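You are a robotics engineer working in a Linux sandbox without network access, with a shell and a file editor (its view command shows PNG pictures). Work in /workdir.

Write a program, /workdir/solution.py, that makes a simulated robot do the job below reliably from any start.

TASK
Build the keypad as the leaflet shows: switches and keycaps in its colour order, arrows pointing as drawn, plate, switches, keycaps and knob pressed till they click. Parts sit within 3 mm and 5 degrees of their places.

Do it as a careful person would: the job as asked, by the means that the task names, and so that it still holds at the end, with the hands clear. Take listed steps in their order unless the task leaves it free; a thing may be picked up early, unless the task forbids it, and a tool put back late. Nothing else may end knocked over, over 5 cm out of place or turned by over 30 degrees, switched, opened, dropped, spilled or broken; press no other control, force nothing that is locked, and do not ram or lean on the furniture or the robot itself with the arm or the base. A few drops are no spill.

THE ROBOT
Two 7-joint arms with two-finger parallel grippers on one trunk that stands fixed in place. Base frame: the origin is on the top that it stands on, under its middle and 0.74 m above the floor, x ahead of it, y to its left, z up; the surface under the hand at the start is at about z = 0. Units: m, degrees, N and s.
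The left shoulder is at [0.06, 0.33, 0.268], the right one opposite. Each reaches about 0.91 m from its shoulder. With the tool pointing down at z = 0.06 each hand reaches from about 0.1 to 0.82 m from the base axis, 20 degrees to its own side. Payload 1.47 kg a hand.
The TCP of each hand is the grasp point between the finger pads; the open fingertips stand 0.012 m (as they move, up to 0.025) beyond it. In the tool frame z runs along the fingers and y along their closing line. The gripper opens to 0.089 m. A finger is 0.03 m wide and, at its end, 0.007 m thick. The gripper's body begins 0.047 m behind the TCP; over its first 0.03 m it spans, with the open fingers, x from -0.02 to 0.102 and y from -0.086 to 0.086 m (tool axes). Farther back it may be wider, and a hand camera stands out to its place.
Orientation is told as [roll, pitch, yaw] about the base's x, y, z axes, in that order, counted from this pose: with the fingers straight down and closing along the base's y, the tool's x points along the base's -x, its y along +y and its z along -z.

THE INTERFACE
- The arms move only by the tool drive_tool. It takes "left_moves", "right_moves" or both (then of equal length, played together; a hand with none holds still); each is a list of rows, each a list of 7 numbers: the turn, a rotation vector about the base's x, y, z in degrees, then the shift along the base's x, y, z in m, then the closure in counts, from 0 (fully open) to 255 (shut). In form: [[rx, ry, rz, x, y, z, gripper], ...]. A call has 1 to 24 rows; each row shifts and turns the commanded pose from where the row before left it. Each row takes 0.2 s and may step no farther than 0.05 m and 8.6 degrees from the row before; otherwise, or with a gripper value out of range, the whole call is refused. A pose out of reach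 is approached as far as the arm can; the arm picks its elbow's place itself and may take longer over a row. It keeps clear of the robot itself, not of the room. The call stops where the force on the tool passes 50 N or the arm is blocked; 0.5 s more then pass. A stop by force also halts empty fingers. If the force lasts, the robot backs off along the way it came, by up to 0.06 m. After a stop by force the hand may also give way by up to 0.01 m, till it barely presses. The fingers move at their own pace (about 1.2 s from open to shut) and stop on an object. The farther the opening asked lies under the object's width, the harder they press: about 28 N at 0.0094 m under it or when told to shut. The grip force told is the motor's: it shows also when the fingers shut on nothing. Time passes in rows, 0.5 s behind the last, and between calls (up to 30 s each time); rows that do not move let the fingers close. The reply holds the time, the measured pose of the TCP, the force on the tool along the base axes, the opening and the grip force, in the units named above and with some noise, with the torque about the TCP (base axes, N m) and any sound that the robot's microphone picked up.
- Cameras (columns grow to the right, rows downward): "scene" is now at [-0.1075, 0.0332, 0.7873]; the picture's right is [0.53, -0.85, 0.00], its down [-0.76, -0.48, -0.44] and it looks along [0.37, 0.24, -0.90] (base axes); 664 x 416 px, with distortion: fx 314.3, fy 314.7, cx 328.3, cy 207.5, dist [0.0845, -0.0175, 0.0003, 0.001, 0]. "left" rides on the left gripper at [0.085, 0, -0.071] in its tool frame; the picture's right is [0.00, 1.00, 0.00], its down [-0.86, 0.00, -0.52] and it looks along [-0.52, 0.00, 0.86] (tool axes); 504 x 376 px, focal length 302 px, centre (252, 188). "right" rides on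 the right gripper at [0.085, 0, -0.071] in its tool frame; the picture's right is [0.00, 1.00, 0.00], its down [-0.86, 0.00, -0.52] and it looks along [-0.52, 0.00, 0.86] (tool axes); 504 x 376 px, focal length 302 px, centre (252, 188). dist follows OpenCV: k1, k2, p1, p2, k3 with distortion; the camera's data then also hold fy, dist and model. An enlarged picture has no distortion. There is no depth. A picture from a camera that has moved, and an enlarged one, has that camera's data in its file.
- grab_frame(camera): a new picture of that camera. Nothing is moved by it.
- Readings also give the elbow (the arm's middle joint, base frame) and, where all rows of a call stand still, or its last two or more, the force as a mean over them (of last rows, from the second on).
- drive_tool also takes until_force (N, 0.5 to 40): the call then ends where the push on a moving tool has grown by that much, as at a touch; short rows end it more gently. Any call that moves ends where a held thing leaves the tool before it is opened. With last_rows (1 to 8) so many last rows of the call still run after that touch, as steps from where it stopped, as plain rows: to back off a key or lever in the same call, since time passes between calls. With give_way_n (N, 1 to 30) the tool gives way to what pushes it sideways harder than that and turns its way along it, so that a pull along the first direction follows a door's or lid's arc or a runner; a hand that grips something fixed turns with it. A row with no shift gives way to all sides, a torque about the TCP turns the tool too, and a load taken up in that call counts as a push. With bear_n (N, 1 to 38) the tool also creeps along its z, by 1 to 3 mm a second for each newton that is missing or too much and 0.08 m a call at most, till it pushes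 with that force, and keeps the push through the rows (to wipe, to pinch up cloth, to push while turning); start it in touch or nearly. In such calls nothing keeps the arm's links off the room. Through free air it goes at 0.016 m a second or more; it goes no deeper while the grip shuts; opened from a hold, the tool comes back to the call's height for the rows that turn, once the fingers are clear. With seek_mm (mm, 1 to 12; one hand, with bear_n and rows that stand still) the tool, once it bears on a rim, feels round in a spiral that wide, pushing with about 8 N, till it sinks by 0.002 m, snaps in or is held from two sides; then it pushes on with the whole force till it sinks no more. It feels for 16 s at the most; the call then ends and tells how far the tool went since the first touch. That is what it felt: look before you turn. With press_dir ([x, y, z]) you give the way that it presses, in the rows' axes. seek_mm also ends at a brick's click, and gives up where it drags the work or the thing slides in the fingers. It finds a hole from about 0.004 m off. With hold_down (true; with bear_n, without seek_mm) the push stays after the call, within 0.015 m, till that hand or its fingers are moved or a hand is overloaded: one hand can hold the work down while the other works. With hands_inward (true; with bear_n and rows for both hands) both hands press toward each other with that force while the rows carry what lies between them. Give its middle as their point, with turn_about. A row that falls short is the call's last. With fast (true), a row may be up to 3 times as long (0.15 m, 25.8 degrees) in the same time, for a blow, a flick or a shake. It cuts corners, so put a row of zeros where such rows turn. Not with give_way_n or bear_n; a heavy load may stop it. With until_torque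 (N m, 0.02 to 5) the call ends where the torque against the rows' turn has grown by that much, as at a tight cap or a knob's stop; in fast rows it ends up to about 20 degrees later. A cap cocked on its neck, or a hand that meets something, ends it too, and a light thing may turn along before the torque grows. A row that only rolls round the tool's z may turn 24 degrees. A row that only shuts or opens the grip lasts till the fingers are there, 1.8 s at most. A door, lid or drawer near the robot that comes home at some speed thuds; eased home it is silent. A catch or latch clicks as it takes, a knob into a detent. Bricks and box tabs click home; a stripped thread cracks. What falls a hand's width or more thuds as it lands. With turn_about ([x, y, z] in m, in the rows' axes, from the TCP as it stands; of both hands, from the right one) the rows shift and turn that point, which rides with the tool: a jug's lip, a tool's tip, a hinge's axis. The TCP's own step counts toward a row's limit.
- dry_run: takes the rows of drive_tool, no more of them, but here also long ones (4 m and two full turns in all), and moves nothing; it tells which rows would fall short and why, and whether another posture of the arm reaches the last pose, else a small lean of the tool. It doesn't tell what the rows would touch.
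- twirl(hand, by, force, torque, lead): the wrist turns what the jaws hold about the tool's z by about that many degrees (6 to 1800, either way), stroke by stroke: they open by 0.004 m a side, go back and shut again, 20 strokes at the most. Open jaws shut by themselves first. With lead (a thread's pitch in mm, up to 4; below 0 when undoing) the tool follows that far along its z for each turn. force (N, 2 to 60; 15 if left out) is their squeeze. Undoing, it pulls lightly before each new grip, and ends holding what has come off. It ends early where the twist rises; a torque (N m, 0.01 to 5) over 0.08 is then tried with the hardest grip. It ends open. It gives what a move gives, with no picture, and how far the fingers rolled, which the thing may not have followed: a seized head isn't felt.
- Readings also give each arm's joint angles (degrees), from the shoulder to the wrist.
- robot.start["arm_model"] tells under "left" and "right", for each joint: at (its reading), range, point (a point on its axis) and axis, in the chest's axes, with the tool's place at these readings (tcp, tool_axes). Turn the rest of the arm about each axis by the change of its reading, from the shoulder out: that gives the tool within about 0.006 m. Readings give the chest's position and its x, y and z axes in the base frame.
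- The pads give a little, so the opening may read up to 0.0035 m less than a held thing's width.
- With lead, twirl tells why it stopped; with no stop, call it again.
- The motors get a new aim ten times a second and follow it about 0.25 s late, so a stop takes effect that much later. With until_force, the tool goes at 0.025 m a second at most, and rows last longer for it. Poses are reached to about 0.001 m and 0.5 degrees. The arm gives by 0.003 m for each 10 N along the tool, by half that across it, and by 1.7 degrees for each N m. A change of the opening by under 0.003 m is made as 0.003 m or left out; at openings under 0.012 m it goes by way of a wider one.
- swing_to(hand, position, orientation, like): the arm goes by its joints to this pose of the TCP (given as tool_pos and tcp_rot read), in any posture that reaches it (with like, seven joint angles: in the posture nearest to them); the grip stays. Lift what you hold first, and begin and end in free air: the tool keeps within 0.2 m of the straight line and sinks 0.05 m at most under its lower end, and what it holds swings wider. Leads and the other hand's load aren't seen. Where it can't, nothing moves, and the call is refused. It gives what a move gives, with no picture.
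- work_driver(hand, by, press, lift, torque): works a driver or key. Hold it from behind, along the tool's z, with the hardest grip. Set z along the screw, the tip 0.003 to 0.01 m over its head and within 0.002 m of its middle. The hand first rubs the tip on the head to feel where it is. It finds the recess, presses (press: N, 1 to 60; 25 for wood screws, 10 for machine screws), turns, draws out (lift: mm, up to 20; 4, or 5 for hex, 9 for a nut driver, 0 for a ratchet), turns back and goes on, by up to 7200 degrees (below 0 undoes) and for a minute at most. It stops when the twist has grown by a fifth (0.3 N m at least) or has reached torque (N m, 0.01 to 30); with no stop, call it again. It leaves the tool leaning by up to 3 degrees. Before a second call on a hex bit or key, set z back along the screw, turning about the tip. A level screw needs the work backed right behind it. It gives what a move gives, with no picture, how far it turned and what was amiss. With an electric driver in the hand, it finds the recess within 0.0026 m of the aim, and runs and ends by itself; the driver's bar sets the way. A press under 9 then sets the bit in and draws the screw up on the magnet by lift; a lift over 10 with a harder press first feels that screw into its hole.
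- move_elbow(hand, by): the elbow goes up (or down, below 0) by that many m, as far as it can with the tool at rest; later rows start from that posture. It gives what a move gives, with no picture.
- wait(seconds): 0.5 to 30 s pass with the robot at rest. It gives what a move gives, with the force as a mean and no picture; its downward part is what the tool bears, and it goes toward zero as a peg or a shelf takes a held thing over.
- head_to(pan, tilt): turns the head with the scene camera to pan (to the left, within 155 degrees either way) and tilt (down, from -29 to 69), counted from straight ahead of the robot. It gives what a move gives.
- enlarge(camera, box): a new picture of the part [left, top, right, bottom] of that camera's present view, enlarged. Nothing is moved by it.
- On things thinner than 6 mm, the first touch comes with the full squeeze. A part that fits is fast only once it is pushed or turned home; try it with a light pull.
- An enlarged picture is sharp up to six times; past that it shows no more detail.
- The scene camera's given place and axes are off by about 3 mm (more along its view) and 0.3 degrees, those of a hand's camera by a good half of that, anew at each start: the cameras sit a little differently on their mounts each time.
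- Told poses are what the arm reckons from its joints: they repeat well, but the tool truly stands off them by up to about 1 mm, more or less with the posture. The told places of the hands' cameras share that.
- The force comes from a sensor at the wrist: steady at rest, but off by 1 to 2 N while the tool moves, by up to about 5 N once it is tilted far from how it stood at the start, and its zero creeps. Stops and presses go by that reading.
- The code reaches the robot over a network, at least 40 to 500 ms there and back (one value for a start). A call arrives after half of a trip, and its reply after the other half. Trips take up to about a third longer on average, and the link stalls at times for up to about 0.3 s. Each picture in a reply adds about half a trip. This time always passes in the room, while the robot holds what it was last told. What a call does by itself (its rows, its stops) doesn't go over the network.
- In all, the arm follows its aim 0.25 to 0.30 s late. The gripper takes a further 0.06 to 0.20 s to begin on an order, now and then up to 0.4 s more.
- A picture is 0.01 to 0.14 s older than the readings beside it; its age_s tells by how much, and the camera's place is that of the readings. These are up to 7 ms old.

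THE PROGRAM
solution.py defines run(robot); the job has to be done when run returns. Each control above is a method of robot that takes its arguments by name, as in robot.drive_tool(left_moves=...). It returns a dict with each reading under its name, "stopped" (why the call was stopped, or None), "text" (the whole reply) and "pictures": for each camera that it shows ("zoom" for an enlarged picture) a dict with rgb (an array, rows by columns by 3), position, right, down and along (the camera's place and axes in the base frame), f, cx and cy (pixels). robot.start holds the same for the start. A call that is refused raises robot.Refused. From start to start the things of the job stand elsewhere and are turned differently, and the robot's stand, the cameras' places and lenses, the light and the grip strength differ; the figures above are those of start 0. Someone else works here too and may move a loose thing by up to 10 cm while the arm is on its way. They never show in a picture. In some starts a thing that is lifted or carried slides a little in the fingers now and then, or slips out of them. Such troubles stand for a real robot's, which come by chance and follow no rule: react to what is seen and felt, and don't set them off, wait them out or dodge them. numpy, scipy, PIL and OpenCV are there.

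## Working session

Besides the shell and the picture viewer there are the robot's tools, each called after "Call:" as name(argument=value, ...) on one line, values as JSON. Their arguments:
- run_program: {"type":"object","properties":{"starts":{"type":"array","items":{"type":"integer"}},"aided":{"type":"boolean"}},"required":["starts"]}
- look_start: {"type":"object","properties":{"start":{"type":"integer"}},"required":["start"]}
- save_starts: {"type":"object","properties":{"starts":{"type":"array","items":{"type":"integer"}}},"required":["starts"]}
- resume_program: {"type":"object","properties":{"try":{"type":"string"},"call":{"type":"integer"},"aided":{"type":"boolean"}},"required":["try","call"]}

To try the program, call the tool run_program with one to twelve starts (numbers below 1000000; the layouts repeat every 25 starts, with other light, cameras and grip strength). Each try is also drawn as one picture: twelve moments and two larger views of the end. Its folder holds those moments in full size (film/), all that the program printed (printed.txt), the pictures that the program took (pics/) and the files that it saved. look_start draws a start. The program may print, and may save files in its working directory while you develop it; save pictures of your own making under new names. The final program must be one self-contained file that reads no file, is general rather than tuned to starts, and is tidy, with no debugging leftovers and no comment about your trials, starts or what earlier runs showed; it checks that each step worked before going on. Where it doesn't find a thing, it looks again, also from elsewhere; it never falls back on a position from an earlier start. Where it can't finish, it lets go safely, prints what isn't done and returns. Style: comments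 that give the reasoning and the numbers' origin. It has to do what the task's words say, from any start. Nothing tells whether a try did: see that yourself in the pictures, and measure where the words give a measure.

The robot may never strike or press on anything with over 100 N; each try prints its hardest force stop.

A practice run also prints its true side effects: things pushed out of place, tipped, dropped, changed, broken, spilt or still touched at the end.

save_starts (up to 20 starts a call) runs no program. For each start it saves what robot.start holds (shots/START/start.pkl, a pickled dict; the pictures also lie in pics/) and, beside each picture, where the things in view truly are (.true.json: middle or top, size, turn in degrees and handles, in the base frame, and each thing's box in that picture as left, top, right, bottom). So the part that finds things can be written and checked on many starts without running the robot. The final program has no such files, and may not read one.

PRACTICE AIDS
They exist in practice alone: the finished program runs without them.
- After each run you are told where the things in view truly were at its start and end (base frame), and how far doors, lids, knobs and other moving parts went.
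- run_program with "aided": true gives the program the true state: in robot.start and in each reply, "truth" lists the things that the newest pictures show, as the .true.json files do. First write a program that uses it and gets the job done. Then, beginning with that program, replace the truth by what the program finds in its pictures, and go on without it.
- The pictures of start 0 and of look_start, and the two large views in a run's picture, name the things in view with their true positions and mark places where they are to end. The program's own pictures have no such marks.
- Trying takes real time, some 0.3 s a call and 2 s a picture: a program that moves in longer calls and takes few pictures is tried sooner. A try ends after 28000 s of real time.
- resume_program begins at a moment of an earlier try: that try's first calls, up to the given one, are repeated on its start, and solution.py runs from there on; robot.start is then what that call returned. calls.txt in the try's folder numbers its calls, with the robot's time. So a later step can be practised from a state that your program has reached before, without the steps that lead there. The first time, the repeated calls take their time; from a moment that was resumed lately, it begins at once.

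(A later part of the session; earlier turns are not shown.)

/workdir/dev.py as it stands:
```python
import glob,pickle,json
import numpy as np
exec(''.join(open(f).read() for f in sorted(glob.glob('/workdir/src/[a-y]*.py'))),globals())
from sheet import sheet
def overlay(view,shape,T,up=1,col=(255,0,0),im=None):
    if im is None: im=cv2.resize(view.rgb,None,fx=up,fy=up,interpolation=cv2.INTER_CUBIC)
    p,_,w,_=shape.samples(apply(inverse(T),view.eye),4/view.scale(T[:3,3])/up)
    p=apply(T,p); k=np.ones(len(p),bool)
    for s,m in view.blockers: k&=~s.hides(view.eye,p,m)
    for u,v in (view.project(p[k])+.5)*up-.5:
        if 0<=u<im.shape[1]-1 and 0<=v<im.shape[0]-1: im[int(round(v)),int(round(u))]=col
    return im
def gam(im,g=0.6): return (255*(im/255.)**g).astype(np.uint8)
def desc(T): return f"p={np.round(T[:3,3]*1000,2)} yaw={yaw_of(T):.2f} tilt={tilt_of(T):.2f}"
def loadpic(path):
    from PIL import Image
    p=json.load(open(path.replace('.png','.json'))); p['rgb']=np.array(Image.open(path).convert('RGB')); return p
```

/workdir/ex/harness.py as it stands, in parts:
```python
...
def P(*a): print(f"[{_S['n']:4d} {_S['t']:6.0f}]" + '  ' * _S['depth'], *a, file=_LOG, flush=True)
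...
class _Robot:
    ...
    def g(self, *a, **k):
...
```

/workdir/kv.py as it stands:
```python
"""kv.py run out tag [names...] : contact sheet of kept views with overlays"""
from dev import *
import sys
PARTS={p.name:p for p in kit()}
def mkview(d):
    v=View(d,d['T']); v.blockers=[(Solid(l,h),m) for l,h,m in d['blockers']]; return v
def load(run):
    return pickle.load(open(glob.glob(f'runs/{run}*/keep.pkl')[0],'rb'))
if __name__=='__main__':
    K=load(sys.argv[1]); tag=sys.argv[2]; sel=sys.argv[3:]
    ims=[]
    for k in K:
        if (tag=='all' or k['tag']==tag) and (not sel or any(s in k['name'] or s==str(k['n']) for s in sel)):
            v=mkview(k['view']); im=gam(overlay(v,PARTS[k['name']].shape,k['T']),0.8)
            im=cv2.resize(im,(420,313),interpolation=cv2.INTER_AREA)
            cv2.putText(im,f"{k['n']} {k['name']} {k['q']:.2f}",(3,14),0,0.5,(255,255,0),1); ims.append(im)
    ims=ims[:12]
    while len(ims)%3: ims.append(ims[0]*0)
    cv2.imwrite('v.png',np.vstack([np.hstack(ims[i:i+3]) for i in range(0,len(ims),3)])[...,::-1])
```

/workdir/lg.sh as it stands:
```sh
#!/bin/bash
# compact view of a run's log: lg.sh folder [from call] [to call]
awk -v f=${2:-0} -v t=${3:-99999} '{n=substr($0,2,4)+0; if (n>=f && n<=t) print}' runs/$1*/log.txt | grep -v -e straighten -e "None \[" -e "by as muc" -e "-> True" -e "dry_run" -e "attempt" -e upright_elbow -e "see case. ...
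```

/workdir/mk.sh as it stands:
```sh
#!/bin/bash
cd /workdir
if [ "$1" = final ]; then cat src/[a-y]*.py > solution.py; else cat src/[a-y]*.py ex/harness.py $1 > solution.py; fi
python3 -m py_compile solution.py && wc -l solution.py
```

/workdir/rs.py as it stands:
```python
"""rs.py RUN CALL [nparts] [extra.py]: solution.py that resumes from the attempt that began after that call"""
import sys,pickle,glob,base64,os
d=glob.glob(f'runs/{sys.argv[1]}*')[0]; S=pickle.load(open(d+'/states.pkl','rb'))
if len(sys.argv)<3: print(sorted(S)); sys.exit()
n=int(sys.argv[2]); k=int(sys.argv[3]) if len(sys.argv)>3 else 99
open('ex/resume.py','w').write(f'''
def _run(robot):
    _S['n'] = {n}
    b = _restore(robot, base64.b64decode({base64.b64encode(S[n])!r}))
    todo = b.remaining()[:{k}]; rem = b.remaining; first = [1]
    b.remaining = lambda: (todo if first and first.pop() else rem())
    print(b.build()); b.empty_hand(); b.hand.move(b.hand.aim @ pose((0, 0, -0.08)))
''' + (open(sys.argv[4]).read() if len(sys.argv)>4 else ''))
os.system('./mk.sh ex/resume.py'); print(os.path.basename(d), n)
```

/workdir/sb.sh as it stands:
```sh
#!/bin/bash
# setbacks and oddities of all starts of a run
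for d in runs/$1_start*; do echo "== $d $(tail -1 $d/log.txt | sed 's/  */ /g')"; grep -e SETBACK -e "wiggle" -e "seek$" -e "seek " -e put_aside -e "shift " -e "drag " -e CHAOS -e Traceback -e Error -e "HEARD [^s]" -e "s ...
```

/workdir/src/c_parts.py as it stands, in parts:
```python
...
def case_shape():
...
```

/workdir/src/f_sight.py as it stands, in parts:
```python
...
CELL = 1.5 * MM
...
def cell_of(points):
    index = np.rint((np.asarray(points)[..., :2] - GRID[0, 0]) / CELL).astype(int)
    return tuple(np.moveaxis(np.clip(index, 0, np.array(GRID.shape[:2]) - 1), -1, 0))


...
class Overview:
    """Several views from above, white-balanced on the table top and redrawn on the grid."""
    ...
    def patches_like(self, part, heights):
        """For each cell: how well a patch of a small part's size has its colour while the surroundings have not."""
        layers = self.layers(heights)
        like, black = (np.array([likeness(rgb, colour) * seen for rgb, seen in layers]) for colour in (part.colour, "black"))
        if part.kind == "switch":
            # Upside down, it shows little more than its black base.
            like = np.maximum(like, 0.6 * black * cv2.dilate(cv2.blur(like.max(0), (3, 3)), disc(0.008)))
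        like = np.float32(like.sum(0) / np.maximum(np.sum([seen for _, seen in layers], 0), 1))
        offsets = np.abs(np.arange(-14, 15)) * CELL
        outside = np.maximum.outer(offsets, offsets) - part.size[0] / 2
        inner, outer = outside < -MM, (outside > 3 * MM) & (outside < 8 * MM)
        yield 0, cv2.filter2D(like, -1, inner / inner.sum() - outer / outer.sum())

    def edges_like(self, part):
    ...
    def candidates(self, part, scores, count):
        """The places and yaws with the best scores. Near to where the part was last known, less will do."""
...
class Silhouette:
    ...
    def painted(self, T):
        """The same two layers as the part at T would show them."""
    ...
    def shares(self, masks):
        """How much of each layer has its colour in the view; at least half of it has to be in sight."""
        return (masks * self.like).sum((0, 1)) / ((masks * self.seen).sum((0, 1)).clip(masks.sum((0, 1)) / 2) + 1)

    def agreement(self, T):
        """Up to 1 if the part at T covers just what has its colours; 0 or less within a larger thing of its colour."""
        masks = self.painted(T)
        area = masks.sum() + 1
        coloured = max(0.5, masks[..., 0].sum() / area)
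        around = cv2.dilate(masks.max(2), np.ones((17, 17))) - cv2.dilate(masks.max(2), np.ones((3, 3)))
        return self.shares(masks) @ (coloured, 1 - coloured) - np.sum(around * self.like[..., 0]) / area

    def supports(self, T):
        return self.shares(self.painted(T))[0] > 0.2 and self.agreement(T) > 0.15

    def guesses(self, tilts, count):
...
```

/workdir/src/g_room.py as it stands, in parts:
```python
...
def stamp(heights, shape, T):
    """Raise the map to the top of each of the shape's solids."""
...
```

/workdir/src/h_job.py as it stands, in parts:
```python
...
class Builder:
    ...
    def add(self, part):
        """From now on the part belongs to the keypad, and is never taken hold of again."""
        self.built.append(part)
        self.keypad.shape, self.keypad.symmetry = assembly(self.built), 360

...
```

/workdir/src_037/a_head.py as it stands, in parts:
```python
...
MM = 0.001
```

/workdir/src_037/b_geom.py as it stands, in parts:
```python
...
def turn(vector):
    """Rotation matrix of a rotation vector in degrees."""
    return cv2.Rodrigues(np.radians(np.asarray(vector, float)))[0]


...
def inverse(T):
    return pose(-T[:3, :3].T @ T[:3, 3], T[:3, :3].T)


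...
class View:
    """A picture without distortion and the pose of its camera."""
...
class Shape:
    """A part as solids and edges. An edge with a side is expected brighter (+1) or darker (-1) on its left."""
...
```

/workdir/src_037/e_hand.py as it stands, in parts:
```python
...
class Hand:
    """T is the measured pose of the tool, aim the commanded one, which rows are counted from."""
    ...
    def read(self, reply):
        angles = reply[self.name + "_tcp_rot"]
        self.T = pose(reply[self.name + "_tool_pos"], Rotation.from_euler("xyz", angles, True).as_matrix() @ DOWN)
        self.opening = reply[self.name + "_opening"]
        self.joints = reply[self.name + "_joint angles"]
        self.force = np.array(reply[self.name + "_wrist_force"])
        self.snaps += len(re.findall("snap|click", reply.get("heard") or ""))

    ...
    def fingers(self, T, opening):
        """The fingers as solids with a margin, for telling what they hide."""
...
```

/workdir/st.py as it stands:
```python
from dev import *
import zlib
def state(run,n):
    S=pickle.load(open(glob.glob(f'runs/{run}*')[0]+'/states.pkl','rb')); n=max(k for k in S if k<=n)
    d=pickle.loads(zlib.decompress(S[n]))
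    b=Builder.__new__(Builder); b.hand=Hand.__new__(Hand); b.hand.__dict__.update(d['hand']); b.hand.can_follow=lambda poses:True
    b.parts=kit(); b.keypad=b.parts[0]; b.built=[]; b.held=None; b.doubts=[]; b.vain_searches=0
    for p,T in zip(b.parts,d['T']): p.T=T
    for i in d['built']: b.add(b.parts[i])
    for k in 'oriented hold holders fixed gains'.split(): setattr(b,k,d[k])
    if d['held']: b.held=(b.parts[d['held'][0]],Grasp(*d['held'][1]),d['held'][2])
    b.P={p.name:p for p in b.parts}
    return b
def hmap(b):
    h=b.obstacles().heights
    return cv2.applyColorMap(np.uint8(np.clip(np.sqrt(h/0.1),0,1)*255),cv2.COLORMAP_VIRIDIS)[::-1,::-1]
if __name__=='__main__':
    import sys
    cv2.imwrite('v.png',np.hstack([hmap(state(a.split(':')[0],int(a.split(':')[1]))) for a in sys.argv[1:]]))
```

```bash
cd /workdir && grep -c "stopped:" runs/040_start27/log.txt; python3 kv.py 040_start27 see 835 864 870 970 989 971 && ls runs/040_start27/pics | head -40 | tr '\n' ' '
```

```text
4
1031_zoom.json 1031_zoom.png 1032_zoom.json 1032_zoom.png 1033_zoom.json 1033_zoom.png 1034_zoom.json 1034_zoom.png 1040_zoom.json 1040_zoom.png 1052_zoom.json 1052_zoom.png 1059_zoom.json 1059_zoom.png 1071_zoom.json 1071_zoom.png 1079_zoom.json 1079_zoom.png 1080_zoom.json 1080_zoom.png 1082_zoom.json 1082_zoom.png 1101_zoom.json 1101_zoom.png 1102_zoom.json 1102_zoom.png 853_left.json 853_left.png 858_left.json 858_left.png 862_left.json 862_left.png 863_zoom.json 863_zoom.png 864_zoom.json 864_zoom.png 865_zoom.json 865_zoom.png 866_zoom.json 866_zoom.png 
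```

View /workdir/v.png

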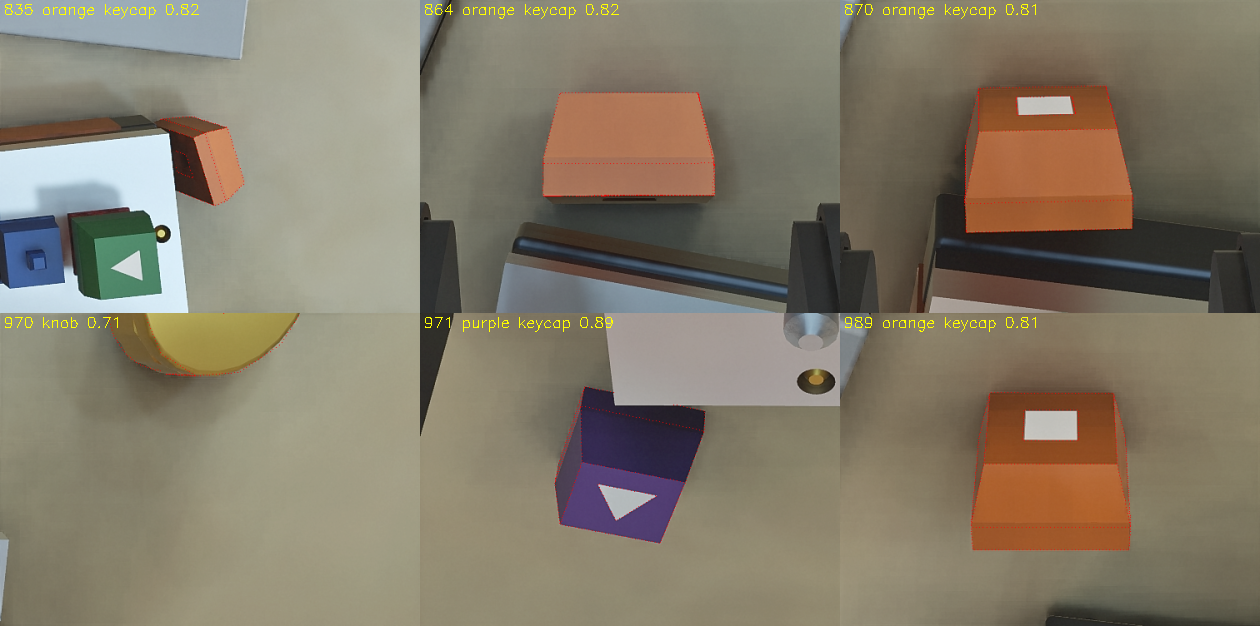

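```bash
cd /workdir && python3 - <<'EOF'
p='src/f_sight.py'; s=open(p).read()
def rep(a,b):
    global s
    assert s.count(a)==1,(a,s.count(a)); s=s.replace(a,b)
rep('''        yield 0, cv2.filter2D(like, -1, inner / inner.sum() - outer / outer.sum())
''','''        within, around = (cv2.filter2D(like, -1, mask / mask.sum()) for mask in (inner, outer))
        # A stripe, like the edge of a shelf, goes on to both sides.
        steps = np.rint([(part.size[0] + 3 * MM) / CELL * turn((0, 0, angle))[0, :2] for angle in range(0, 180, 15)]).astype(int)
        stripe = np.max([np.minimum(np.roll(within, step, (0, 1)), np.roll(within, -step, (0, 1))) for step in steps], 0)
        yield 0, within - np.maximum(around, stripe)
''')
rep('''        """How much of each layer has its colour in the view; at least half of it has to be in sight."""
        return (masks * self.like).sum((0, 1)) / ((masks * self.seen).sum((0, 1)).clip(masks.sum((0, 1)) / 2) + 1)
''','''        """How much of each layer has its colour in the view; what is out of sight beyond a half counts against it."""
        return (masks * self.like).sum((0, 1)) / ((masks * self.seen).sum((0, 1)).clip(masks.sum((0, 1)) / 2) + 1)
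''')
rep('''        return self.shares(self.painted(T))[0] > 0.2 and self.agreement(T) > 0.15
''','''        """Whether most of the part at T is in sight, and has its colour."""
        masks = self.painted(T)
        return (masks * self.seen).sum() > 0.55 * masks.sum() and self.shares(masks)[0] > 0.2 and self.agreement(T) > 0.15
''')
open(p,'w').write(s)
EOF
cat >> t25.py <<'EOF'
for run,lo,n,src,call,name,true,lost in (('040_start27',0,3,'038_start27',784,'orange keycap',(.1326,.1446),(.183,.164)),('040_start27',0,7,'038_start27',784,'orange keycap',(.1326,.1446),(.183,.164)),('039_start26',0,3,'038_start26',300,'brown switch',(.264,.155),(.267,.157))):
    b=state(src,call); p=b.P[name]; p.lost=np.array(lost)
    fs=sorted(glob.glob(f'runs/{run}/pics/*_left.png'),key=lambda f:int(os.path.basename(f).split('_')[0])); V=[View(loadpic(f)) for f in fs if int(os.path.basename(f).split('_')[0])>=call][:n]
    for v in V: v.blockers=Hand.fingers(None,v.T@inverse(b.hand.told_mount),0)
    O=Overview(V); g=b.holders.copy(); stamp(g,Shape().add(case_shape(),np.eye(4)),b.keypad.T); g[g>.01]=.021
    sc=list(O.patches_like(p,g+.007)); M=sc[0][1]
    print(name,len(V),[f"{np.linalg.norm(T[:2,3]-true)/MM:.0f}mm {M[cell_of(T[:3,3])]:.2f}" for T in O.candidates(p,sc,6)])
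EOF
python3 t25.py
```

```text
0 case:1,3,0.47/0.53 boar:0,4,0.42/0.30 plat:0,0,0.90/0.58 yell:1,0,0.94/0.96
1 case:0,2,0.56/0.47 boar:0,3,0.56/0.37 plat:0,1,0.83/0.54 yell:1,1,0.98/0.98
2 case:1,1,0.52/0.54 boar:0,4,0.33/0.32 plat:0,1,0.88/0.56 yell:1,2,0.94/1.00
3 case:0,1,0.58/0.48 boar:0,3,0.41/0.32 plat:0,2,0.82/0.54 yell:1,2,0.84/0.97 gree:0,6,0.83/0.61
4 case:0,2,0.54/0.53 boar:0,5,0.46/0.33 plat:0,1,0.87/0.55 knob:1,2,0.88/0.93
5 case:0,1,0.55/0.48 boar:0,5,0.40/0.34 plat:0,2,0.82/0.53
6 case:1,2,0.47/0.48 boar:0,2,0.49/0.31 plat:0,3,0.81/0.53 yell:1,3,0.86/0.98
7 case:0,1,0.54/0.53 boar:0,3,0.47/0.32 plat:0,1,0.88/0.55 yell:1,1,0.93/0.99
8 case:0,1,0.60/0.53 boar:0,2,0.49/0.38 plat:0,1,0.89/0.54 knob:1,4,0.92/0.96
9 case:0,2,0.60/0.53 boar:0,7,0.40/0.29 plat:0,1,0.88/0.53
10 case:1,1,0.45/0.46 boar:0,6,0.56/0.37 plat:0,1,0.80/0.52
11 case:1,1,0.44/0.52 boar:0,6,0.52/0.34 plat:0,1,0.88/0.54 knob:1,1,0.85/0.86
red switch ['3mm 0.32', '413mm 0.63', '424mm 0.56', '398mm 0.53', '441mm 0.49', '431mm 0.23']
orange keycap ['7mm 0.51', '538mm 0.62', '528mm 0.35', '572mm 0.29']
brown switch ['4mm 0.66', '440mm 0.40', '230mm 0.28', '139mm 0.18', '223mm 0.23', '262mm 0.21']
orange keycap 3 ['12mm 0.47', '535mm 0.58', '523mm 0.36', '568mm 0.19']
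orange keycap 5 ['10mm 0.48', '535mm 0.58', '560mm 0.25', '570mm 0.21', '523mm 0.18']
brown switch 3 ['3mm 0.64', '441mm 0.78', '44mm 0.12', '324mm 0.24', '207mm 0.17', '393mm 0.20']
```

```bash
cd /workdir && python3 rs.py 038_start33 116 1
```

```text
1927 solution.py
038_start33 116
```

Call:
resume_program(try="038_start33", call=116)

```text
start 33: the program ran to its end; ended at 289 s after 54 calls; force stops 0; side effects: none; picture: runs/041_start33/film.png
truly, at the start (base frame, m): keypad case middle [0.359, 0.181, 0.01], turned -159.0 degrees; keypad board middle [0.238, 0.153, 0.01], turned -67.0 degrees; switch plate middle [0.328, 0.018, 0.017], turned -87.0 degrees; red key switch middle [0.185, -0.02, 0.008], turned 98.0 degrees; blue key switch middle [0.337, 0.437, 0.014], turned -159.0 degrees; green keycap middle [0.122, 0.256, 0.006], turned -96.0 degrees; orange keycap middle [0.412, 0.304, 0.01], turned 21.0 degrees; purple keycap middle [0.2, 0.241, 0.006], turned -95.0 degrees; teal keycap middle [0.404, 0.375, 0.012], turned -106.0 degrees; volume knob middle [0.172, 0.06, 0.008], turned -92.0 degrees; switch holder middle [0.301, 0.375, 0.003], turned -93.0 degrees; leaflet middle [0.567, 0.134, 0.133], turned -90.0 degrees; plate holder middle [0.328, 0.018, 0.007], turned -87.0 degrees; scrap tray middle [0.36, -0.19, 0.013], turned -90.0 degrees; phone case pack middle [0.798, -0.034, 0.248], turned -90.0 degrees
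truly, at the end (base frame, m): keypad case middle [0.359, 0.181, 0.01], turned -159.0 degrees; keypad board middle [0.36, 0.181, 0.022], turned -159.0 degrees; switch plate middle [0.359, 0.181, 0.019], turned -159.0 degrees; red key switch middle [0.185, -0.02, 0.008], turned 98.0 degrees; blue key switch middle [0.337, 0.437, 0.014], turned -159.0 degrees; brown key switch middle [0.28, 0.385, 0.014], turned 89.0 degrees; green keycap middle [0.122, 0.256, 0.006], turned -96.0 degrees; orange keycap middle [0.412, 0.304, 0.01], turned 21.0 degrees; purple keycap middle [0.2, 0.241, 0.006], turned -95.0 degrees; teal keycap middle [0.404, 0.375, 0.012], turned -106.0 degrees; volume knob middle [0.172, 0.06, 0.008], turned -92.0 degrees; leaflet middle [0.567, 0.134, 0.133], turned -90.0 degrees; plate holder middle [0.328, 0.018, 0.007], turned -87.0 degrees; switch holder middle [0.301, 0.375, 0.003], turned -93.0 degrees; clear dome middle [0.395, -0.503, 0.026], turned -90.0 degrees; camera parts holder middle [0.33, -0.545, 0.003], turned -90.0 degrees
None
```

```bash
cd /workdir && ./lg.sh 041_start33 | grep -v DRY | cut -c1-140 | head -80; tail -1 runs/041_start33/log.txt; python3 rs.py 037_start25 302 1
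```

```text
116 survey [1]
133 see plate (360.3,129.3,12.5 y-136.8 t8.0) q=0.95 OK
133 take plate [12]
137 see plate (359.9,128.4,12.5 y-137.0 t8.2) q=0.93 OK
139 grasp G(fine=True askew=0 c=2.1 (0.0,0.0,23.9 y0.0 t180.0)) world (361.0,125.0,36.5 y179.1 t171.8)
141 gripped 49.9
142 insert
145 see case (358.9,180.9,-0.1 y-159.2 t0.0) q=0.69 OK
146 in hand plate q=0.92 deg [ 0.6 0. -0.4] mm [-0.17 0.02 -0.1 ] freez=-0.32 op=49.9
147 psf (-0.1,0.3,22.3 y-0.4 t0.2) [ 0. 0.1 -0.6]
148 keypad moved [ 0.28 -0.45] 0.19
150 psf (0.0,0.5,5.5 y-0.1 t0.1) [ 0.1 0.4 -0.5]
150 wiggle 0.400
151 psf (-1.0,0.7,0.7 y-0.1 t0.2) [-2.2 1.7 9.6]
151 psf (-0.1,0.0,0.7 y-0.1 t0.2) [-2.2 1.7 9.6]
152 press plate
163 HEARD snap [-4.6, 3.4, 20.0]
169 seated True plate (0.1,-0.1,-0.0 y0.0 t0.0) q=0.91
170 END real 120 pics 10
[ 170    289] END real 120 pics 10
1927 solution.py
037_start25 302
```

Call:
resume_program(try="037_start25", call=302)

```text
start 25: the program ran to its end; ended at 563 s after 67 calls; force stops 0; side effects: none; picture: runs/042_start25/film.png
truly, at the start (base frame, m): keypad case middle [0.371, 0.168, 0.01], turned 180.0 degrees; keypad board middle [0.193, 0.045, 0.019], turned 38.0 degrees; switch plate middle [0.315, 0.027, 0.017], turned -92.0 degrees; red key switch middle [0.225, 0.275, 0.008], turned 83.0 degrees; blue key switch middle [0.149, 0.145, 0.008], turned 142.0 degrees; brown key switch middle [0.181, 0.222, 0.008], turned 28.0 degrees; yellow key switch middle [0.252, 0.2, 0.008], turned -101.0 degrees; green keycap middle [0.305, 0.419, 0.012], turned -76.0 degrees; orange keycap middle [0.29, 0.528, 0.006], turned 170.0 degrees; purple keycap middle [0.049, 0.205, 0.006], turned 142.0 degrees; teal keycap middle [0.253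, 0.156, 0.006], turned -74.0 degrees; volume knob middle [0.36, 0.294, 0.008], turned -83.0 degrees; phone case pack middle [0.748, 0.016, 0.248], turned -90.0 degrees; earphone pack middle [0.738, -0.137, 0.248], turned -90.0 degrees; leaflet middle [0.555, 0.22, 0.133], turned -89.0 degrees; plate holder middle [0.315, 0.027, 0.007], turned -92.0 degrees
truly, at the end (base frame, m): keypad case middle [0.371, 0.168, 0.01], turned 180.0 degrees; keypad board middle [0.371, 0.168, 0.022], turned 180.0 degrees; switch plate middle [0.371, 0.168, 0.019], turned 180.0 degrees; red key switch middle [0.225, 0.275, 0.008], turned 83.0 degrees; blue key switch middle [0.149, 0.145, 0.008], turned 142.0 degrees; brown key switch middle [0.181, 0.222, 0.008], turned 28.0 degrees; yellow key switch middle [0.252, 0.2, 0.008], turned -101.0 degrees; green keycap middle [0.305, 0.419, 0.012], turned -76.0 degrees; orange keycap middle [0.29, 0.528, 0.006], turned 170.0 degrees; purple keycap middle [0.049, 0.205, 0.006], turned 142.0 degrees; teal keycap middle [0.253, 0.156, 0.006], turned -74.0 degrees; volume knob middle [0.358, 0.289, 0.008], turned -87.0 degrees; leaflet middle [0.555, 0.22, 0.133], turned -89.0 degrees; plate holder middle [0.315, 0.027, 0.007], turned -92.0 degrees; switch holder middle [0.244, 0.406, 0.003], turned -82.0 degrees; clear dome middle [0.345, -0.453, 0.026], turned -90.0 degrees
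None
```

```bash
cd /workdir && ./lg.sh 042_start25 | grep -v DRY | cut -c1-140 | head -80; tail -1 runs/042_start25/log.txt
```

```text
302 survey [2]
318 see case (371.5,168.2,0.0 y-180.0 t0.3) q=0.86 OK
322 see plate (344.4,334.0,4.0 y-10.0 t3.6) q=0.92 OK
322 orient
326 see case (370.2,168.7,0.2 y-179.9 t0.2) q=0.87 OK
331 see case (370.7,168.6,0.1 y-179.9 t0.1) q=0.83 OK
332 -> None (370.7,168.6,0.0 y-179.9 t0.0)
332 take plate [12]
336 see plate (345.9,334.3,4.2 y-10.3 t5.4) q=0.97 OK
337 see knob (358.1,289.7,-0.9 y16.1 t0.7) q=0.77 OK
339 grasp G(fine=True askew=0 c=2.8 (-20.0,0.0,23.9 y0.0 t180.0)) world (326.6,335.6,28.7 y29.4 t174.6)
341 gripped 49.9
342 insert
346 in hand plate q=0.93 deg [0.1 4.1 0.1] mm [-0.65 0.08 -1.35] freez=-2.20 op=49.9
347 psf (-0.8,0.3,23.5 y0.3 t0.2) [ 0. -0.1 -0.6]
348 keypad moved [0. 0.] 0.0
350 psf (-0.6,-0.5,1.9 y-0.2 t0.2) [0.1 0.5 0.8]
350 psf (-0.6,-0.5,1.9 y-0.2 t0.2) [0.1 0.5 0.8]
350 psf (0.0,-0.1,1.9 y-0.2 t0.2) [0.1 0.5 0.8]
351 press plate
362 HEARD snap [-6.2, 2.3, 23.0]
368 seated True plate (-0.0,-0.0,0.0 y0.0 t0.0) q=0.93
369 END real 117 pics 16
[ 369    563] END real 117 pics 16
```

```bash
cd /workdir; rm -rf src_042; cp -r src src_042; ./mk.sh ex/chaos.py
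```

```text
1946 solution.py
```

Call:
run_program(starts=[30,29,32])

```text
start 30: the program ran to its end; ended at 583 s after 449 calls; force stops 0; side effects: none; picture: runs/043_start30/film.png
truly, at the start (base frame, m): keypad case middle [0.298, 0.159, 0.01], turned 1.0 degrees; keypad board middle [0.15, -0.001, 0.019], turned -64.0 degrees; switch plate middle [0.261, -0.026, 0.017], turned -83.0 degrees; red key switch middle [0.325, 0.224, 0.014], turned 170.0 degrees; blue key switch middle [0.419, 0.21, 0.008], turned 121.0 degrees; brown key switch middle [0.284, 0.278, 0.014], turned -179.0 degrees; yellow key switch middle [0.204, 0.101, 0.008], turned -56.0 degrees; green keycap middle [0.058, 0.243, 0.006], turned 120.0 degrees; orange keycap middle [0.197, 0.17, 0.006], turned 134.0 degrees; purple keycap middle [0.387, 0.102, 0.006], turned 172.0 degrees; volume knob middle [0.442, -0.125, 0.008], turned -58.0 degrees; leaflet middle [0.55, 0.125, 0.133], turned -90.0 degrees; phone case pack middle [0.748, -0.083, 0.248], turned -90.0 degrees; plate holder middle [0.261, -0.026, 0.007], turned -83.0 degrees; switch holder middle [0.27, 0.287, 0.003], turned -90.0 degrees; earphone pack middle [0.738, -0.237, 0.248], turned -90.0 degrees
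truly, at the end (base frame, m): keypad case middle [0.298, 0.159, 0.01], turned 1.0 degrees; keypad board middle [0.299, 0.16, 0.022], turned 1.0 degrees; switch plate middle [0.301, 0.113, 0.011], turned 1.0 degrees; blue key switch middle [0.419, 0.21, 0.008], turned 121.0 degrees; yellow key switch middle [0.192, 0.104, 0.008], turned -56.0 degrees; green keycap middle [0.058, 0.243, 0.006], turned 120.0 degrees; orange keycap middle [0.197, 0.17, 0.006], turned 134.0 degrees; purple keycap middle [0.408, 0.104, 0.006], turned 173.0 degrees; teal keycap middle [0.218, 0.408, 0.006], turned 173.0 degrees; volume knob middle [0.442, -0.125, 0.008], turned -58.0 degrees; plate holder middle [0.261, -0.026, 0.007], turned -83.0 degrees; switch holder middle [0.27, 0.287, 0.003], turned -90.0 degrees; clear dome middle [0.345, -0.553, 0.026], turned -90.0 degrees; camera parts holder middle [0.28, -0.595, 0.003], turned -90.0 degrees; leaflet middle [0.55, 0.125, 0.133], turned -90.0 degrees; leaflet middle [0.549, -0.45, 0.133], turned -90.0 degrees
Stopped because the arm finds no way. Not built in: plate, red switch, blue switch, brown switch, yellow switch, green keycap, orange keycap, purple keycap, teal keycap, knob

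start 29: the program ran to its end; ended at 321 s after 204 calls; force stops 0; side effects: none; picture: runs/043_start29/film.png
truly, at the start (base frame, m): keypad case middle [0.311, 0.211, 0.01], turned 51.0 degrees; keypad board middle [0.151, -0.026, 0.015], turned -162.0 degrees; switch plate middle [0.286, 0.036, 0.017], turned -96.0 degrees; red key switch middle [0.103, 0.238, 0.008], turned 94.0 degrees; blue key switch middle [0.406, 0.254, 0.008], turned 127.0 degrees; brown key switch middle [0.198, 0.266, 0.008], turned -129.0 degrees; green keycap middle [0.303, 0.511, 0.006], turned 175.0 degrees; orange keycap middle [0.408, 0.488, 0.006], turned 25.0 degrees; purple keycap middle [0.301, 0.38, 0.012], turned 91.0 degrees; teal keycap middle [0.366, 0.328, 0.012], turned -63.0 degrees; volume knob middle [0.199, 0.186, 0.008], turned 11.0 degrees; plate holder middle [0.286, 0.036, 0.007], turned -96.0 degrees; leaflet middle [0.543, 0.234, 0.133], turned -92.0 degrees; scrap tray middle [0.31, -0.14, 0.013], turned -90.0 degrees; phone case pack middle [0.748, 0.016, 0.248], turned -90.0 degrees; switch holder middle [0.27, 0.387, 0.003], turned -90.0 degrees
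truly, at the end (base frame, m): keypad case middle [0.311, 0.211, 0.01], turned 51.0 degrees; keypad board middle [0.31, 0.21, 0.024], turned 51.0 degrees; switch plate middle [0.337, 0.179, 0.012], turned 51.0 degrees; red key switch middle [0.103, 0.238, 0.008], turned 94.0 degrees; blue key switch middle [0.405, 0.254, 0.008], turned 126.0 degrees; brown key switch middle [0.198, 0.266, 0.008], turned -129.0 degrees; green keycap middle [0.303, 0.511, 0.006], turned 175.0 degrees; orange keycap middle [0.408, 0.488, 0.006], turned 25.0 degrees; purple keycap middle [0.301, 0.38, 0.012], turned 91.0 degrees; teal keycap middle [0.366, 0.328, 0.012], turned -63.0 degrees; volume knob middle [0.199, 0.186, 0.008], turned 11.0 degrees; leaflet middle [0.543, 0.234, 0.133], turned -92.0 degrees; switch holder middle [0.27, 0.387, 0.003], turned -90.0 degrees; plate holder middle [0.286, 0.036, 0.007], turned -96.0 degrees; clear dome middle [0.345, -0.453, 0.026], turned -90.0 degrees; camera parts holder middle [0.28, -0.495, 0.003], turned -90.0 degrees
Stopped because the arm finds no way. Not built in: plate, red switch, blue switch, brown switch, yellow switch, green keycap, orange keycap, purple keycap, teal keycap, knob

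start 32: the program ran to its end; ended at 1474 s after 924 calls; force stops 0; side effects: none; picture: runs/043_start32/film.png
truly, at the start (base frame, m): keypad case middle [0.29, 0.224, 0.01], turned -85.0 degrees; keypad board middle [0.218, -0.041, 0.015], turned 92.0 degrees; switch plate middle [0.308, 0.042, 0.017], turned -97.0 degrees; red key switch middle [0.353, 0.231, 0.008], turned 94.0 degrees; blue key switch middle [0.396, 0.259, 0.008], turned 69.0 degrees; yellow key switch middle [0.211, 0.267, 0.008], turned -152.0 degrees; green keycap middle [0.129, 0.252, 0.006], turned -30.0 degrees; purple keycap middle [0.105, 0.09, 0.006], turned 162.0 degrees; teal keycap middle [0.402, 0.194, 0.006], turned 91.0 degrees; volume knob middle [0.146, 0.116, 0.008], turned 115.0 degrees; phone case pack middle [0.748, 0.016, 0.248], turned -90.0 degrees; leaflet middle [0.54, 0.226, 0.133], turned -90.0 degrees; earphone pack middle [0.738, -0.137, 0.248], turned -90.0 degrees; switch holder middle [0.26, 0.411, 0.003], turned -76.0 degrees; plate holder middle [0.308, 0.042, 0.007], turned -97.0 degrees; scrap tray middle [0.31, -0.14, 0.013], turned -90.0 degrees
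truly, at the end (base frame, m): keypad case middle [0.289, 0.223, 0.01], turned -86.0 degrees; switch plate middle [0.289, 0.223, 0.019], turned -86.0 degrees; green keycap middle [0.286, 0.267, 0.033], turned -86.0 degrees; orange keycap middle [0.287, 0.248, 0.033], turned -176.0 degrees; purple keycap middle [0.289, 0.229, 0.033], turned -85.0 degrees; teal keycap middle [0.29, 0.21, 0.033], turned -86.0 degrees; volume knob middle [0.292, 0.182, 0.03], turned 52.0 degrees; plate holder middle [0.308, 0.042, 0.007], turned -97.0 degrees; leaflet middle [0.54, 0.226, 0.133], turned -90.0 degrees; switch holder middle [0.26, 0.411, 0.003], turned -76.0 degrees; clear dome middle [0.345, -0.453, 0.026], turned -90.0 degrees; camera parts holder middle [0.28, -0.495, 0.003], turned -90.0 degrees; scrap tray middle [0.31, -0.14, 0.013], turned -90.0 degrees; leaflet middle [0.549, -0.35, 0.133], turned -90.0 degrees; new lens middle [0.2, -0.18, 0.012], turned -90.0 degrees
```

```bash
cd /workdir; ./sb.sh 043; for d in runs/043*; do grep -c "HEARD snap" $d/log.txt; done
```

```text
== runs/043_start29 [ 204 321] END real 464 pics 67
61 CHAOS dropped board (245.1,49.0,81.1 y75.0 t177.2);61 ! chaos;112 CHAOS dropped plate (310.8,211.1,82.2 y-38.7 t179.9);112 ! chaos;134 shift plate;152 put_aside;153 ! arm finds no way;155 put_aside;156 ! arm finds no way;157 put_aside;158 ! arm finds no way;159 put_aside;160 ! arm finds no way;161 put_aside;162 ! arm finds no way;163 put_aside;164 ! arm finds no way;165 put_aside;166 ! arm finds no way;167 put_aside;168 ! arm finds no way;169 put_aside;170 ! arm finds no way;171 put_aside;172 ! arm finds no way;173 put_aside;174 ! arm finds no way;175 put_aside;176 ! arm finds no way;177 put_aside;178 ! arm finds no way;179 put_aside;180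 ! arm finds no way;181 put_aside;182 ! arm finds no way;183 put_aside;184 ! arm finds no way;185 put_aside;186 ! arm finds no way;187 put_aside;188 ! arm finds no way;189 put_aside;190 ! arm finds no way;191 put_aside;192 ! arm finds no way;193 put_aside;194 ! arm finds no way;195 put_aside;196 ! arm finds no way;197 put_aside;198 ! arm finds no way;199 put_aside;200 ! arm finds no way;
== runs/043_start30 [ 449 583] END real 726 pics 121
63 CHAOS dropped board (277.1,67.4,85.3 y-46.5 t172.0);63 ! chaos;118 CHAOS dropped plate (297.9,160.0,81.2 y-66.5 t179.6);118 ! chaos;141 shift plate;161 put_aside;172 shift plate;191 put_aside;201 shift plate;219 put_aside;229 shift plate;247 put_aside;257 shift plate;275 put_aside;285 shift plate;303 put_aside;313 shift plate;331 put_aside;341 shift plate;359 put_aside;369 shift plate;387 put_aside;397 shift plate;415 put_aside;416 ! arm finds no way;418 put_aside;419 ! arm finds no way;420 put_aside;421 ! arm finds no way;422 put_aside;423 ! arm finds no way;424 put_aside;425 ! arm finds no way;426 put_aside;427 ! arm finds no way;428 put_aside;429 ! arm finds no way;430 put_aside;431 ! arm finds no way;432 put_aside;433 ! arm finds no way;434 put_aside;435 ! arm finds no way;436 put_aside;437 ! arm finds no way;438 put_aside;439 ! arm finds no way;440 put_aside;441 ! arm finds no way;442 put_aside;443 ! arm finds no way;444 put_aside;445 ! arm finds no way;
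== runs/043_start32 [ 924 1474] END real 1589 pics 177
88 CHAOS dropped plate (291.1,223.9,82.2 y94.4 t179.8);88 ! chaos;124 wiggle 0.400;125 seek;154 CHAOS dropped red switch (287.9,263.4,92.2 y41.3 t179.8);154 ! chaos;182 put_aside;195 ! red switch has moved;258 CHAOS dropped blue switch (288.8,244.4,91.8 y-176.0 t179.7);258 ! chaos;294 wiggle 1.500;313 CHAOS dropped brown switch (290.2,225.9,91.7 y41.0 t179.8);313 ! chaos;353 put_aside;376 wiggle 1.500;404 put_aside;421 CHAOS dropped yellow switch (291.9,206.8,91.9 y4.2 t179.7);421 ! chaos;447 put_aside;470 wiggle 1.500;471 seek;498 put_aside;515 CHAOS dropped green keycap (287.6,261.1,99.1 y-122.8 t179.7);515 ! chaos;546 put_aside;565 put_aside;617 put_aside;637 CHAOS dropped orange keycap (288.9,242.4,98.6 y-86.0 t179.9);637 ! chaos;663 put_aside;715 CHAOS dropped purple keycap (289.6,223.4,98.5 y147.4 t179.8);715 ! chaos;741 put_aside;760 put_aside;849 CHAOS dropped knob (233.9,140.4,86.0 y5.2 t179.8);849 ! chaos;880 put_aside;903 wiggle 1.500;
0
0
10
```

```bash
cd /workdir; ./lg.sh 043_start29 60 158 | grep -v DRY | cut -c1-140; echo; ./lg.sh 043_start30 112 222 | grep -v DRY | cut -c1-140
```

```text
61 CHAOS dropped board (245.1,49.0,81.1 y75.0 t177.2)
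61 SETBACK the chaos
63 survey [1]
77 see board (221.0,0.9,15.9 y154.6 t3.9) q=0.82 OK
77 take board [2]
81 see board (221.2,0.6,16.4 y154.5 t4.3) q=0.87 OK
83 grasp G(fine=True askew=0 c=0.0 (32.0,0.0,29.8 y0.0 t180.0)) world (190.2,14.8,43.8 y-177.6 t175.7)
85 gripped 8.8
86 insert
90 in hand board q=0.82 deg [-0.5 0.4 0.3] mm [-0.75 -0.31 -0.54] freez=0.03 op=8.8
91 psf (-0.3,0.0,9.6 y-0.1 t0.4) [ 0.1 -0.3 -0.5]
92 keypad moved [-1.98 0.26] -0.03
94 psf (0.0,-0.9,-0.0 y-0.1 t0.4) [-0.2 -0.2 0.6]
94 psf (0.0,-0.9,-0.0 y-0.1 t0.4) [-0.2 -0.2 0.6]
94 psf (0.2,0.0,-0.0 y-0.1 t0.4) [-0.2 -0.2 0.6]
100 seated True board (-2.0,0.6,0.0 y-0.2 t0.0) q=0.78
100 take plate [12]
104 see plate (285.1,34.9,14.0 y-96.2 t0.2) q=0.95 OK
106 grasp G(fine=True askew=0 c=0.0 (0.0,0.0,21.1 y0.0 t180.0)) world (285.1,34.9,35.1 y0.0 t180.0)
108 gripped 50.0
109 insert
112 CHAOS dropped plate (310.8,211.1,82.2 y-38.7 t179.9)
112 SETBACK the chaos
114 survey [1]
130 see plate (335.9,178.7,10.2 y51.2 t22.4) q=0.97 OK
130 take plate [12]
134 see plate (336.4,179.0,10.0 y51.1 t22.7) q=0.99 OK
134 grasp None world
134 -> False 
134 shift plate
134 take plate
138 see plate (336.5,179.2,10.0 y51.1 t22.6) q=0.99 OK
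138 grasp None world
138 -> False 
138 take case
142 see case (311.4,210.6,0.1 y51.4 t0.2) q=0.70 OK
143 exam blue switch at (405.1,253.2,7.5 y36.9 t0.0) -> (403.8,241.4,-4.5 y60.0 t0.0) q=0.00
143 see blue switch (403.8,241.4,-4.5 y60.0 t0.0) q=0.00 NO 
143 grasp None world
143 -> False 
143 take blue switch
147 see blue switch (405.2,253.7,0.7 y36.5 t0.6) q=0.85 OK
149 grasp G(fine=False askew=0 c=7.2 (0.0,0.0,26.6 y0.0 t180.0)) world (405.6,254.1,26.6 y0.0 t180.0)
151 gripped 15.5
152 put_aside
153 in hand blue switch q=0.79 deg [-0.1 0.4 0.2] mm [-0.11 0.05 0.44] freez=0.58 op=15.5
153 SETBACK the arm finds no way
155 gripped 15.5
155 put_aside
156 in hand blue switch q=0.80 deg [-0.1 0.5 0.1] mm [-0.12 0.05 0.43] freez=0.58 op=15.5
156 SETBACK the arm finds no way
157 gripped 15.5
157 put_aside
158 in hand blue switch q=0.83 deg [-0.1 0.5 0.1] mm [-0.12 0.05 0.44] freez=0.60 op=15.5
158 SETBACK the arm finds no way

113 grasp G(fine=True askew=0 c=0.0 (0.0,0.0,21.1 y0.0 t180.0)) world (261.0,-25.0,34.4 y0.0 t180.0)
115 gripped 50.0
116 insert
118 CHAOS dropped plate (297.9,160.0,81.2 y-66.5 t179.6)
118 SETBACK the chaos
120 survey [1]
135 see plate (301.0,114.4,8.4 y0.7 t19.4) q=0.95 OK
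135 take plate [12]
139 see plate (300.8,113.8,8.5 y0.7 t19.9) q=0.90 OK
140 exam purple keycap at (386.8,102.7,5.5 y172.6 t0.0) -> (378.5,99.1,-8.7 y20.0 t0.0) q=0.00
140 see purple keycap (378.5,99.1,-8.7 y20.0 t0.0) q=0.00 NO 
141 see yellow switch (204.7,101.4,1.2 y-56.3 t0.8) q=0.87 OK
141 grasp None world
141 -> False 
141 shift plate
141 take plate
145 see plate (300.9,114.1,8.4 y0.7 t20.0) q=0.90 OK
146 exam purple keycap at (386.8,102.7,5.5 y172.6 t0.0) -> (381.8,107.6,-5.7 y10.0 t0.0) q=0.00
146 see purple keycap (381.8,107.6,-5.7 y10.0 t0.0) q=0.00 NO 
147 see yellow switch (204.6,101.3,1.0 y33.7 t0.2) q=0.93 OK
147 grasp None world
147 -> False 
147 take case
152 see orange keycap (197.1,170.4,-0.2 y43.8 t0.4) q=0.86 OK
152 grasp None world
152 -> False 
152 take purple keycap
156 see purple keycap (386.8,102.5,-0.5 y172.6 t0.2) q=0.93 OK
158 grasp G(fine=False askew=0 c=7.6 (-3.0,0.0,27.0 y0.0 t180.0)) world (389.5,102.1,27.0 y0.0 t180.0)
160 gripped 17.6
161 put_aside
162 in hand purple keycap q=0.91 deg [ 0.2 -0.4 0.3] mm [ 0.09 0.03 -0.7 ] freez=-0.77 op=17.6
167 -> False 
167 take plate [12]
171 see plate (300.9,114.0,8.5 y0.6 t20.0) q=0.93 OK
172 see yellow switch (204.7,101.4,1.3 y33.5 t0.1) q=0.89 OK
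172 grasp None world
172 -> False 
172 shift plate
172 take plate
176 see plate (300.9,114.0,8.5 y0.6 t19.9) q=0.92 OK
177 see yellow switch (204.6,101.3,1.1 y33.6 t0.2) q=0.92 OK
177 grasp None world
177 -> False 
177 take case
182 see orange keycap (197.0,170.3,-0.3 y133.9 t0.5) q=0.84 OK
182 grasp None world
182 -> False 
182 take yellow switch
186 see yellow switch (204.1,101.1,0.4 y33.6 t0.2) q=0.91 OK
188 grasp G(fine=False askew=0 c=7.2 (0.0,0.0,26.6 y0.0 t180.0)) world (204.3,101.2,26.6 y0.0 t180.0)
190 gripped 15.7
191 put_aside
192 in hand yellow switch q=0.90 deg [-0.1 0.4 -0.1] mm [-0.34 -0.05 -0.26] freez=0.04 op=15.7
197 -> False 
197 take plate [12]
201 see plate (300.8,113.9,8.3 y0.6 t19.9) q=0.92 OK
201 grasp None world
201 -> False 
201 shift plate
201 take plate
205 see plate (300.8,113.9,8.3 y0.6 t20.0) q=0.92 OK
205 grasp None world
205 -> False 
205 take case
209 see case (298.7,160.0,-0.4 y0.8 t0.1) q=0.89 OK
210 see orange keycap (197.1,170.4,-0.4 y-136.2 t0.4) q=0.83 OK
210 grasp None world
210 -> False 
210 take purple keycap
214 see purple keycap (408.7,104.6,-0.3 y172.9 t0.3) q=0.93 OK
216 grasp G(fine=False askew=0 c=7.4 (0.0,0.0,27.0 y0.0 t180.0)) world (408.6,104.4,27.0 y0.0 t180.0)
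218 gripped 18.0
219 put_aside
220 in hand purple keycap q=0.89 deg [-0.1 0.6 0. ] mm [-0.08 -0.19 -0.13] freez=-0.38 op=18.0
```

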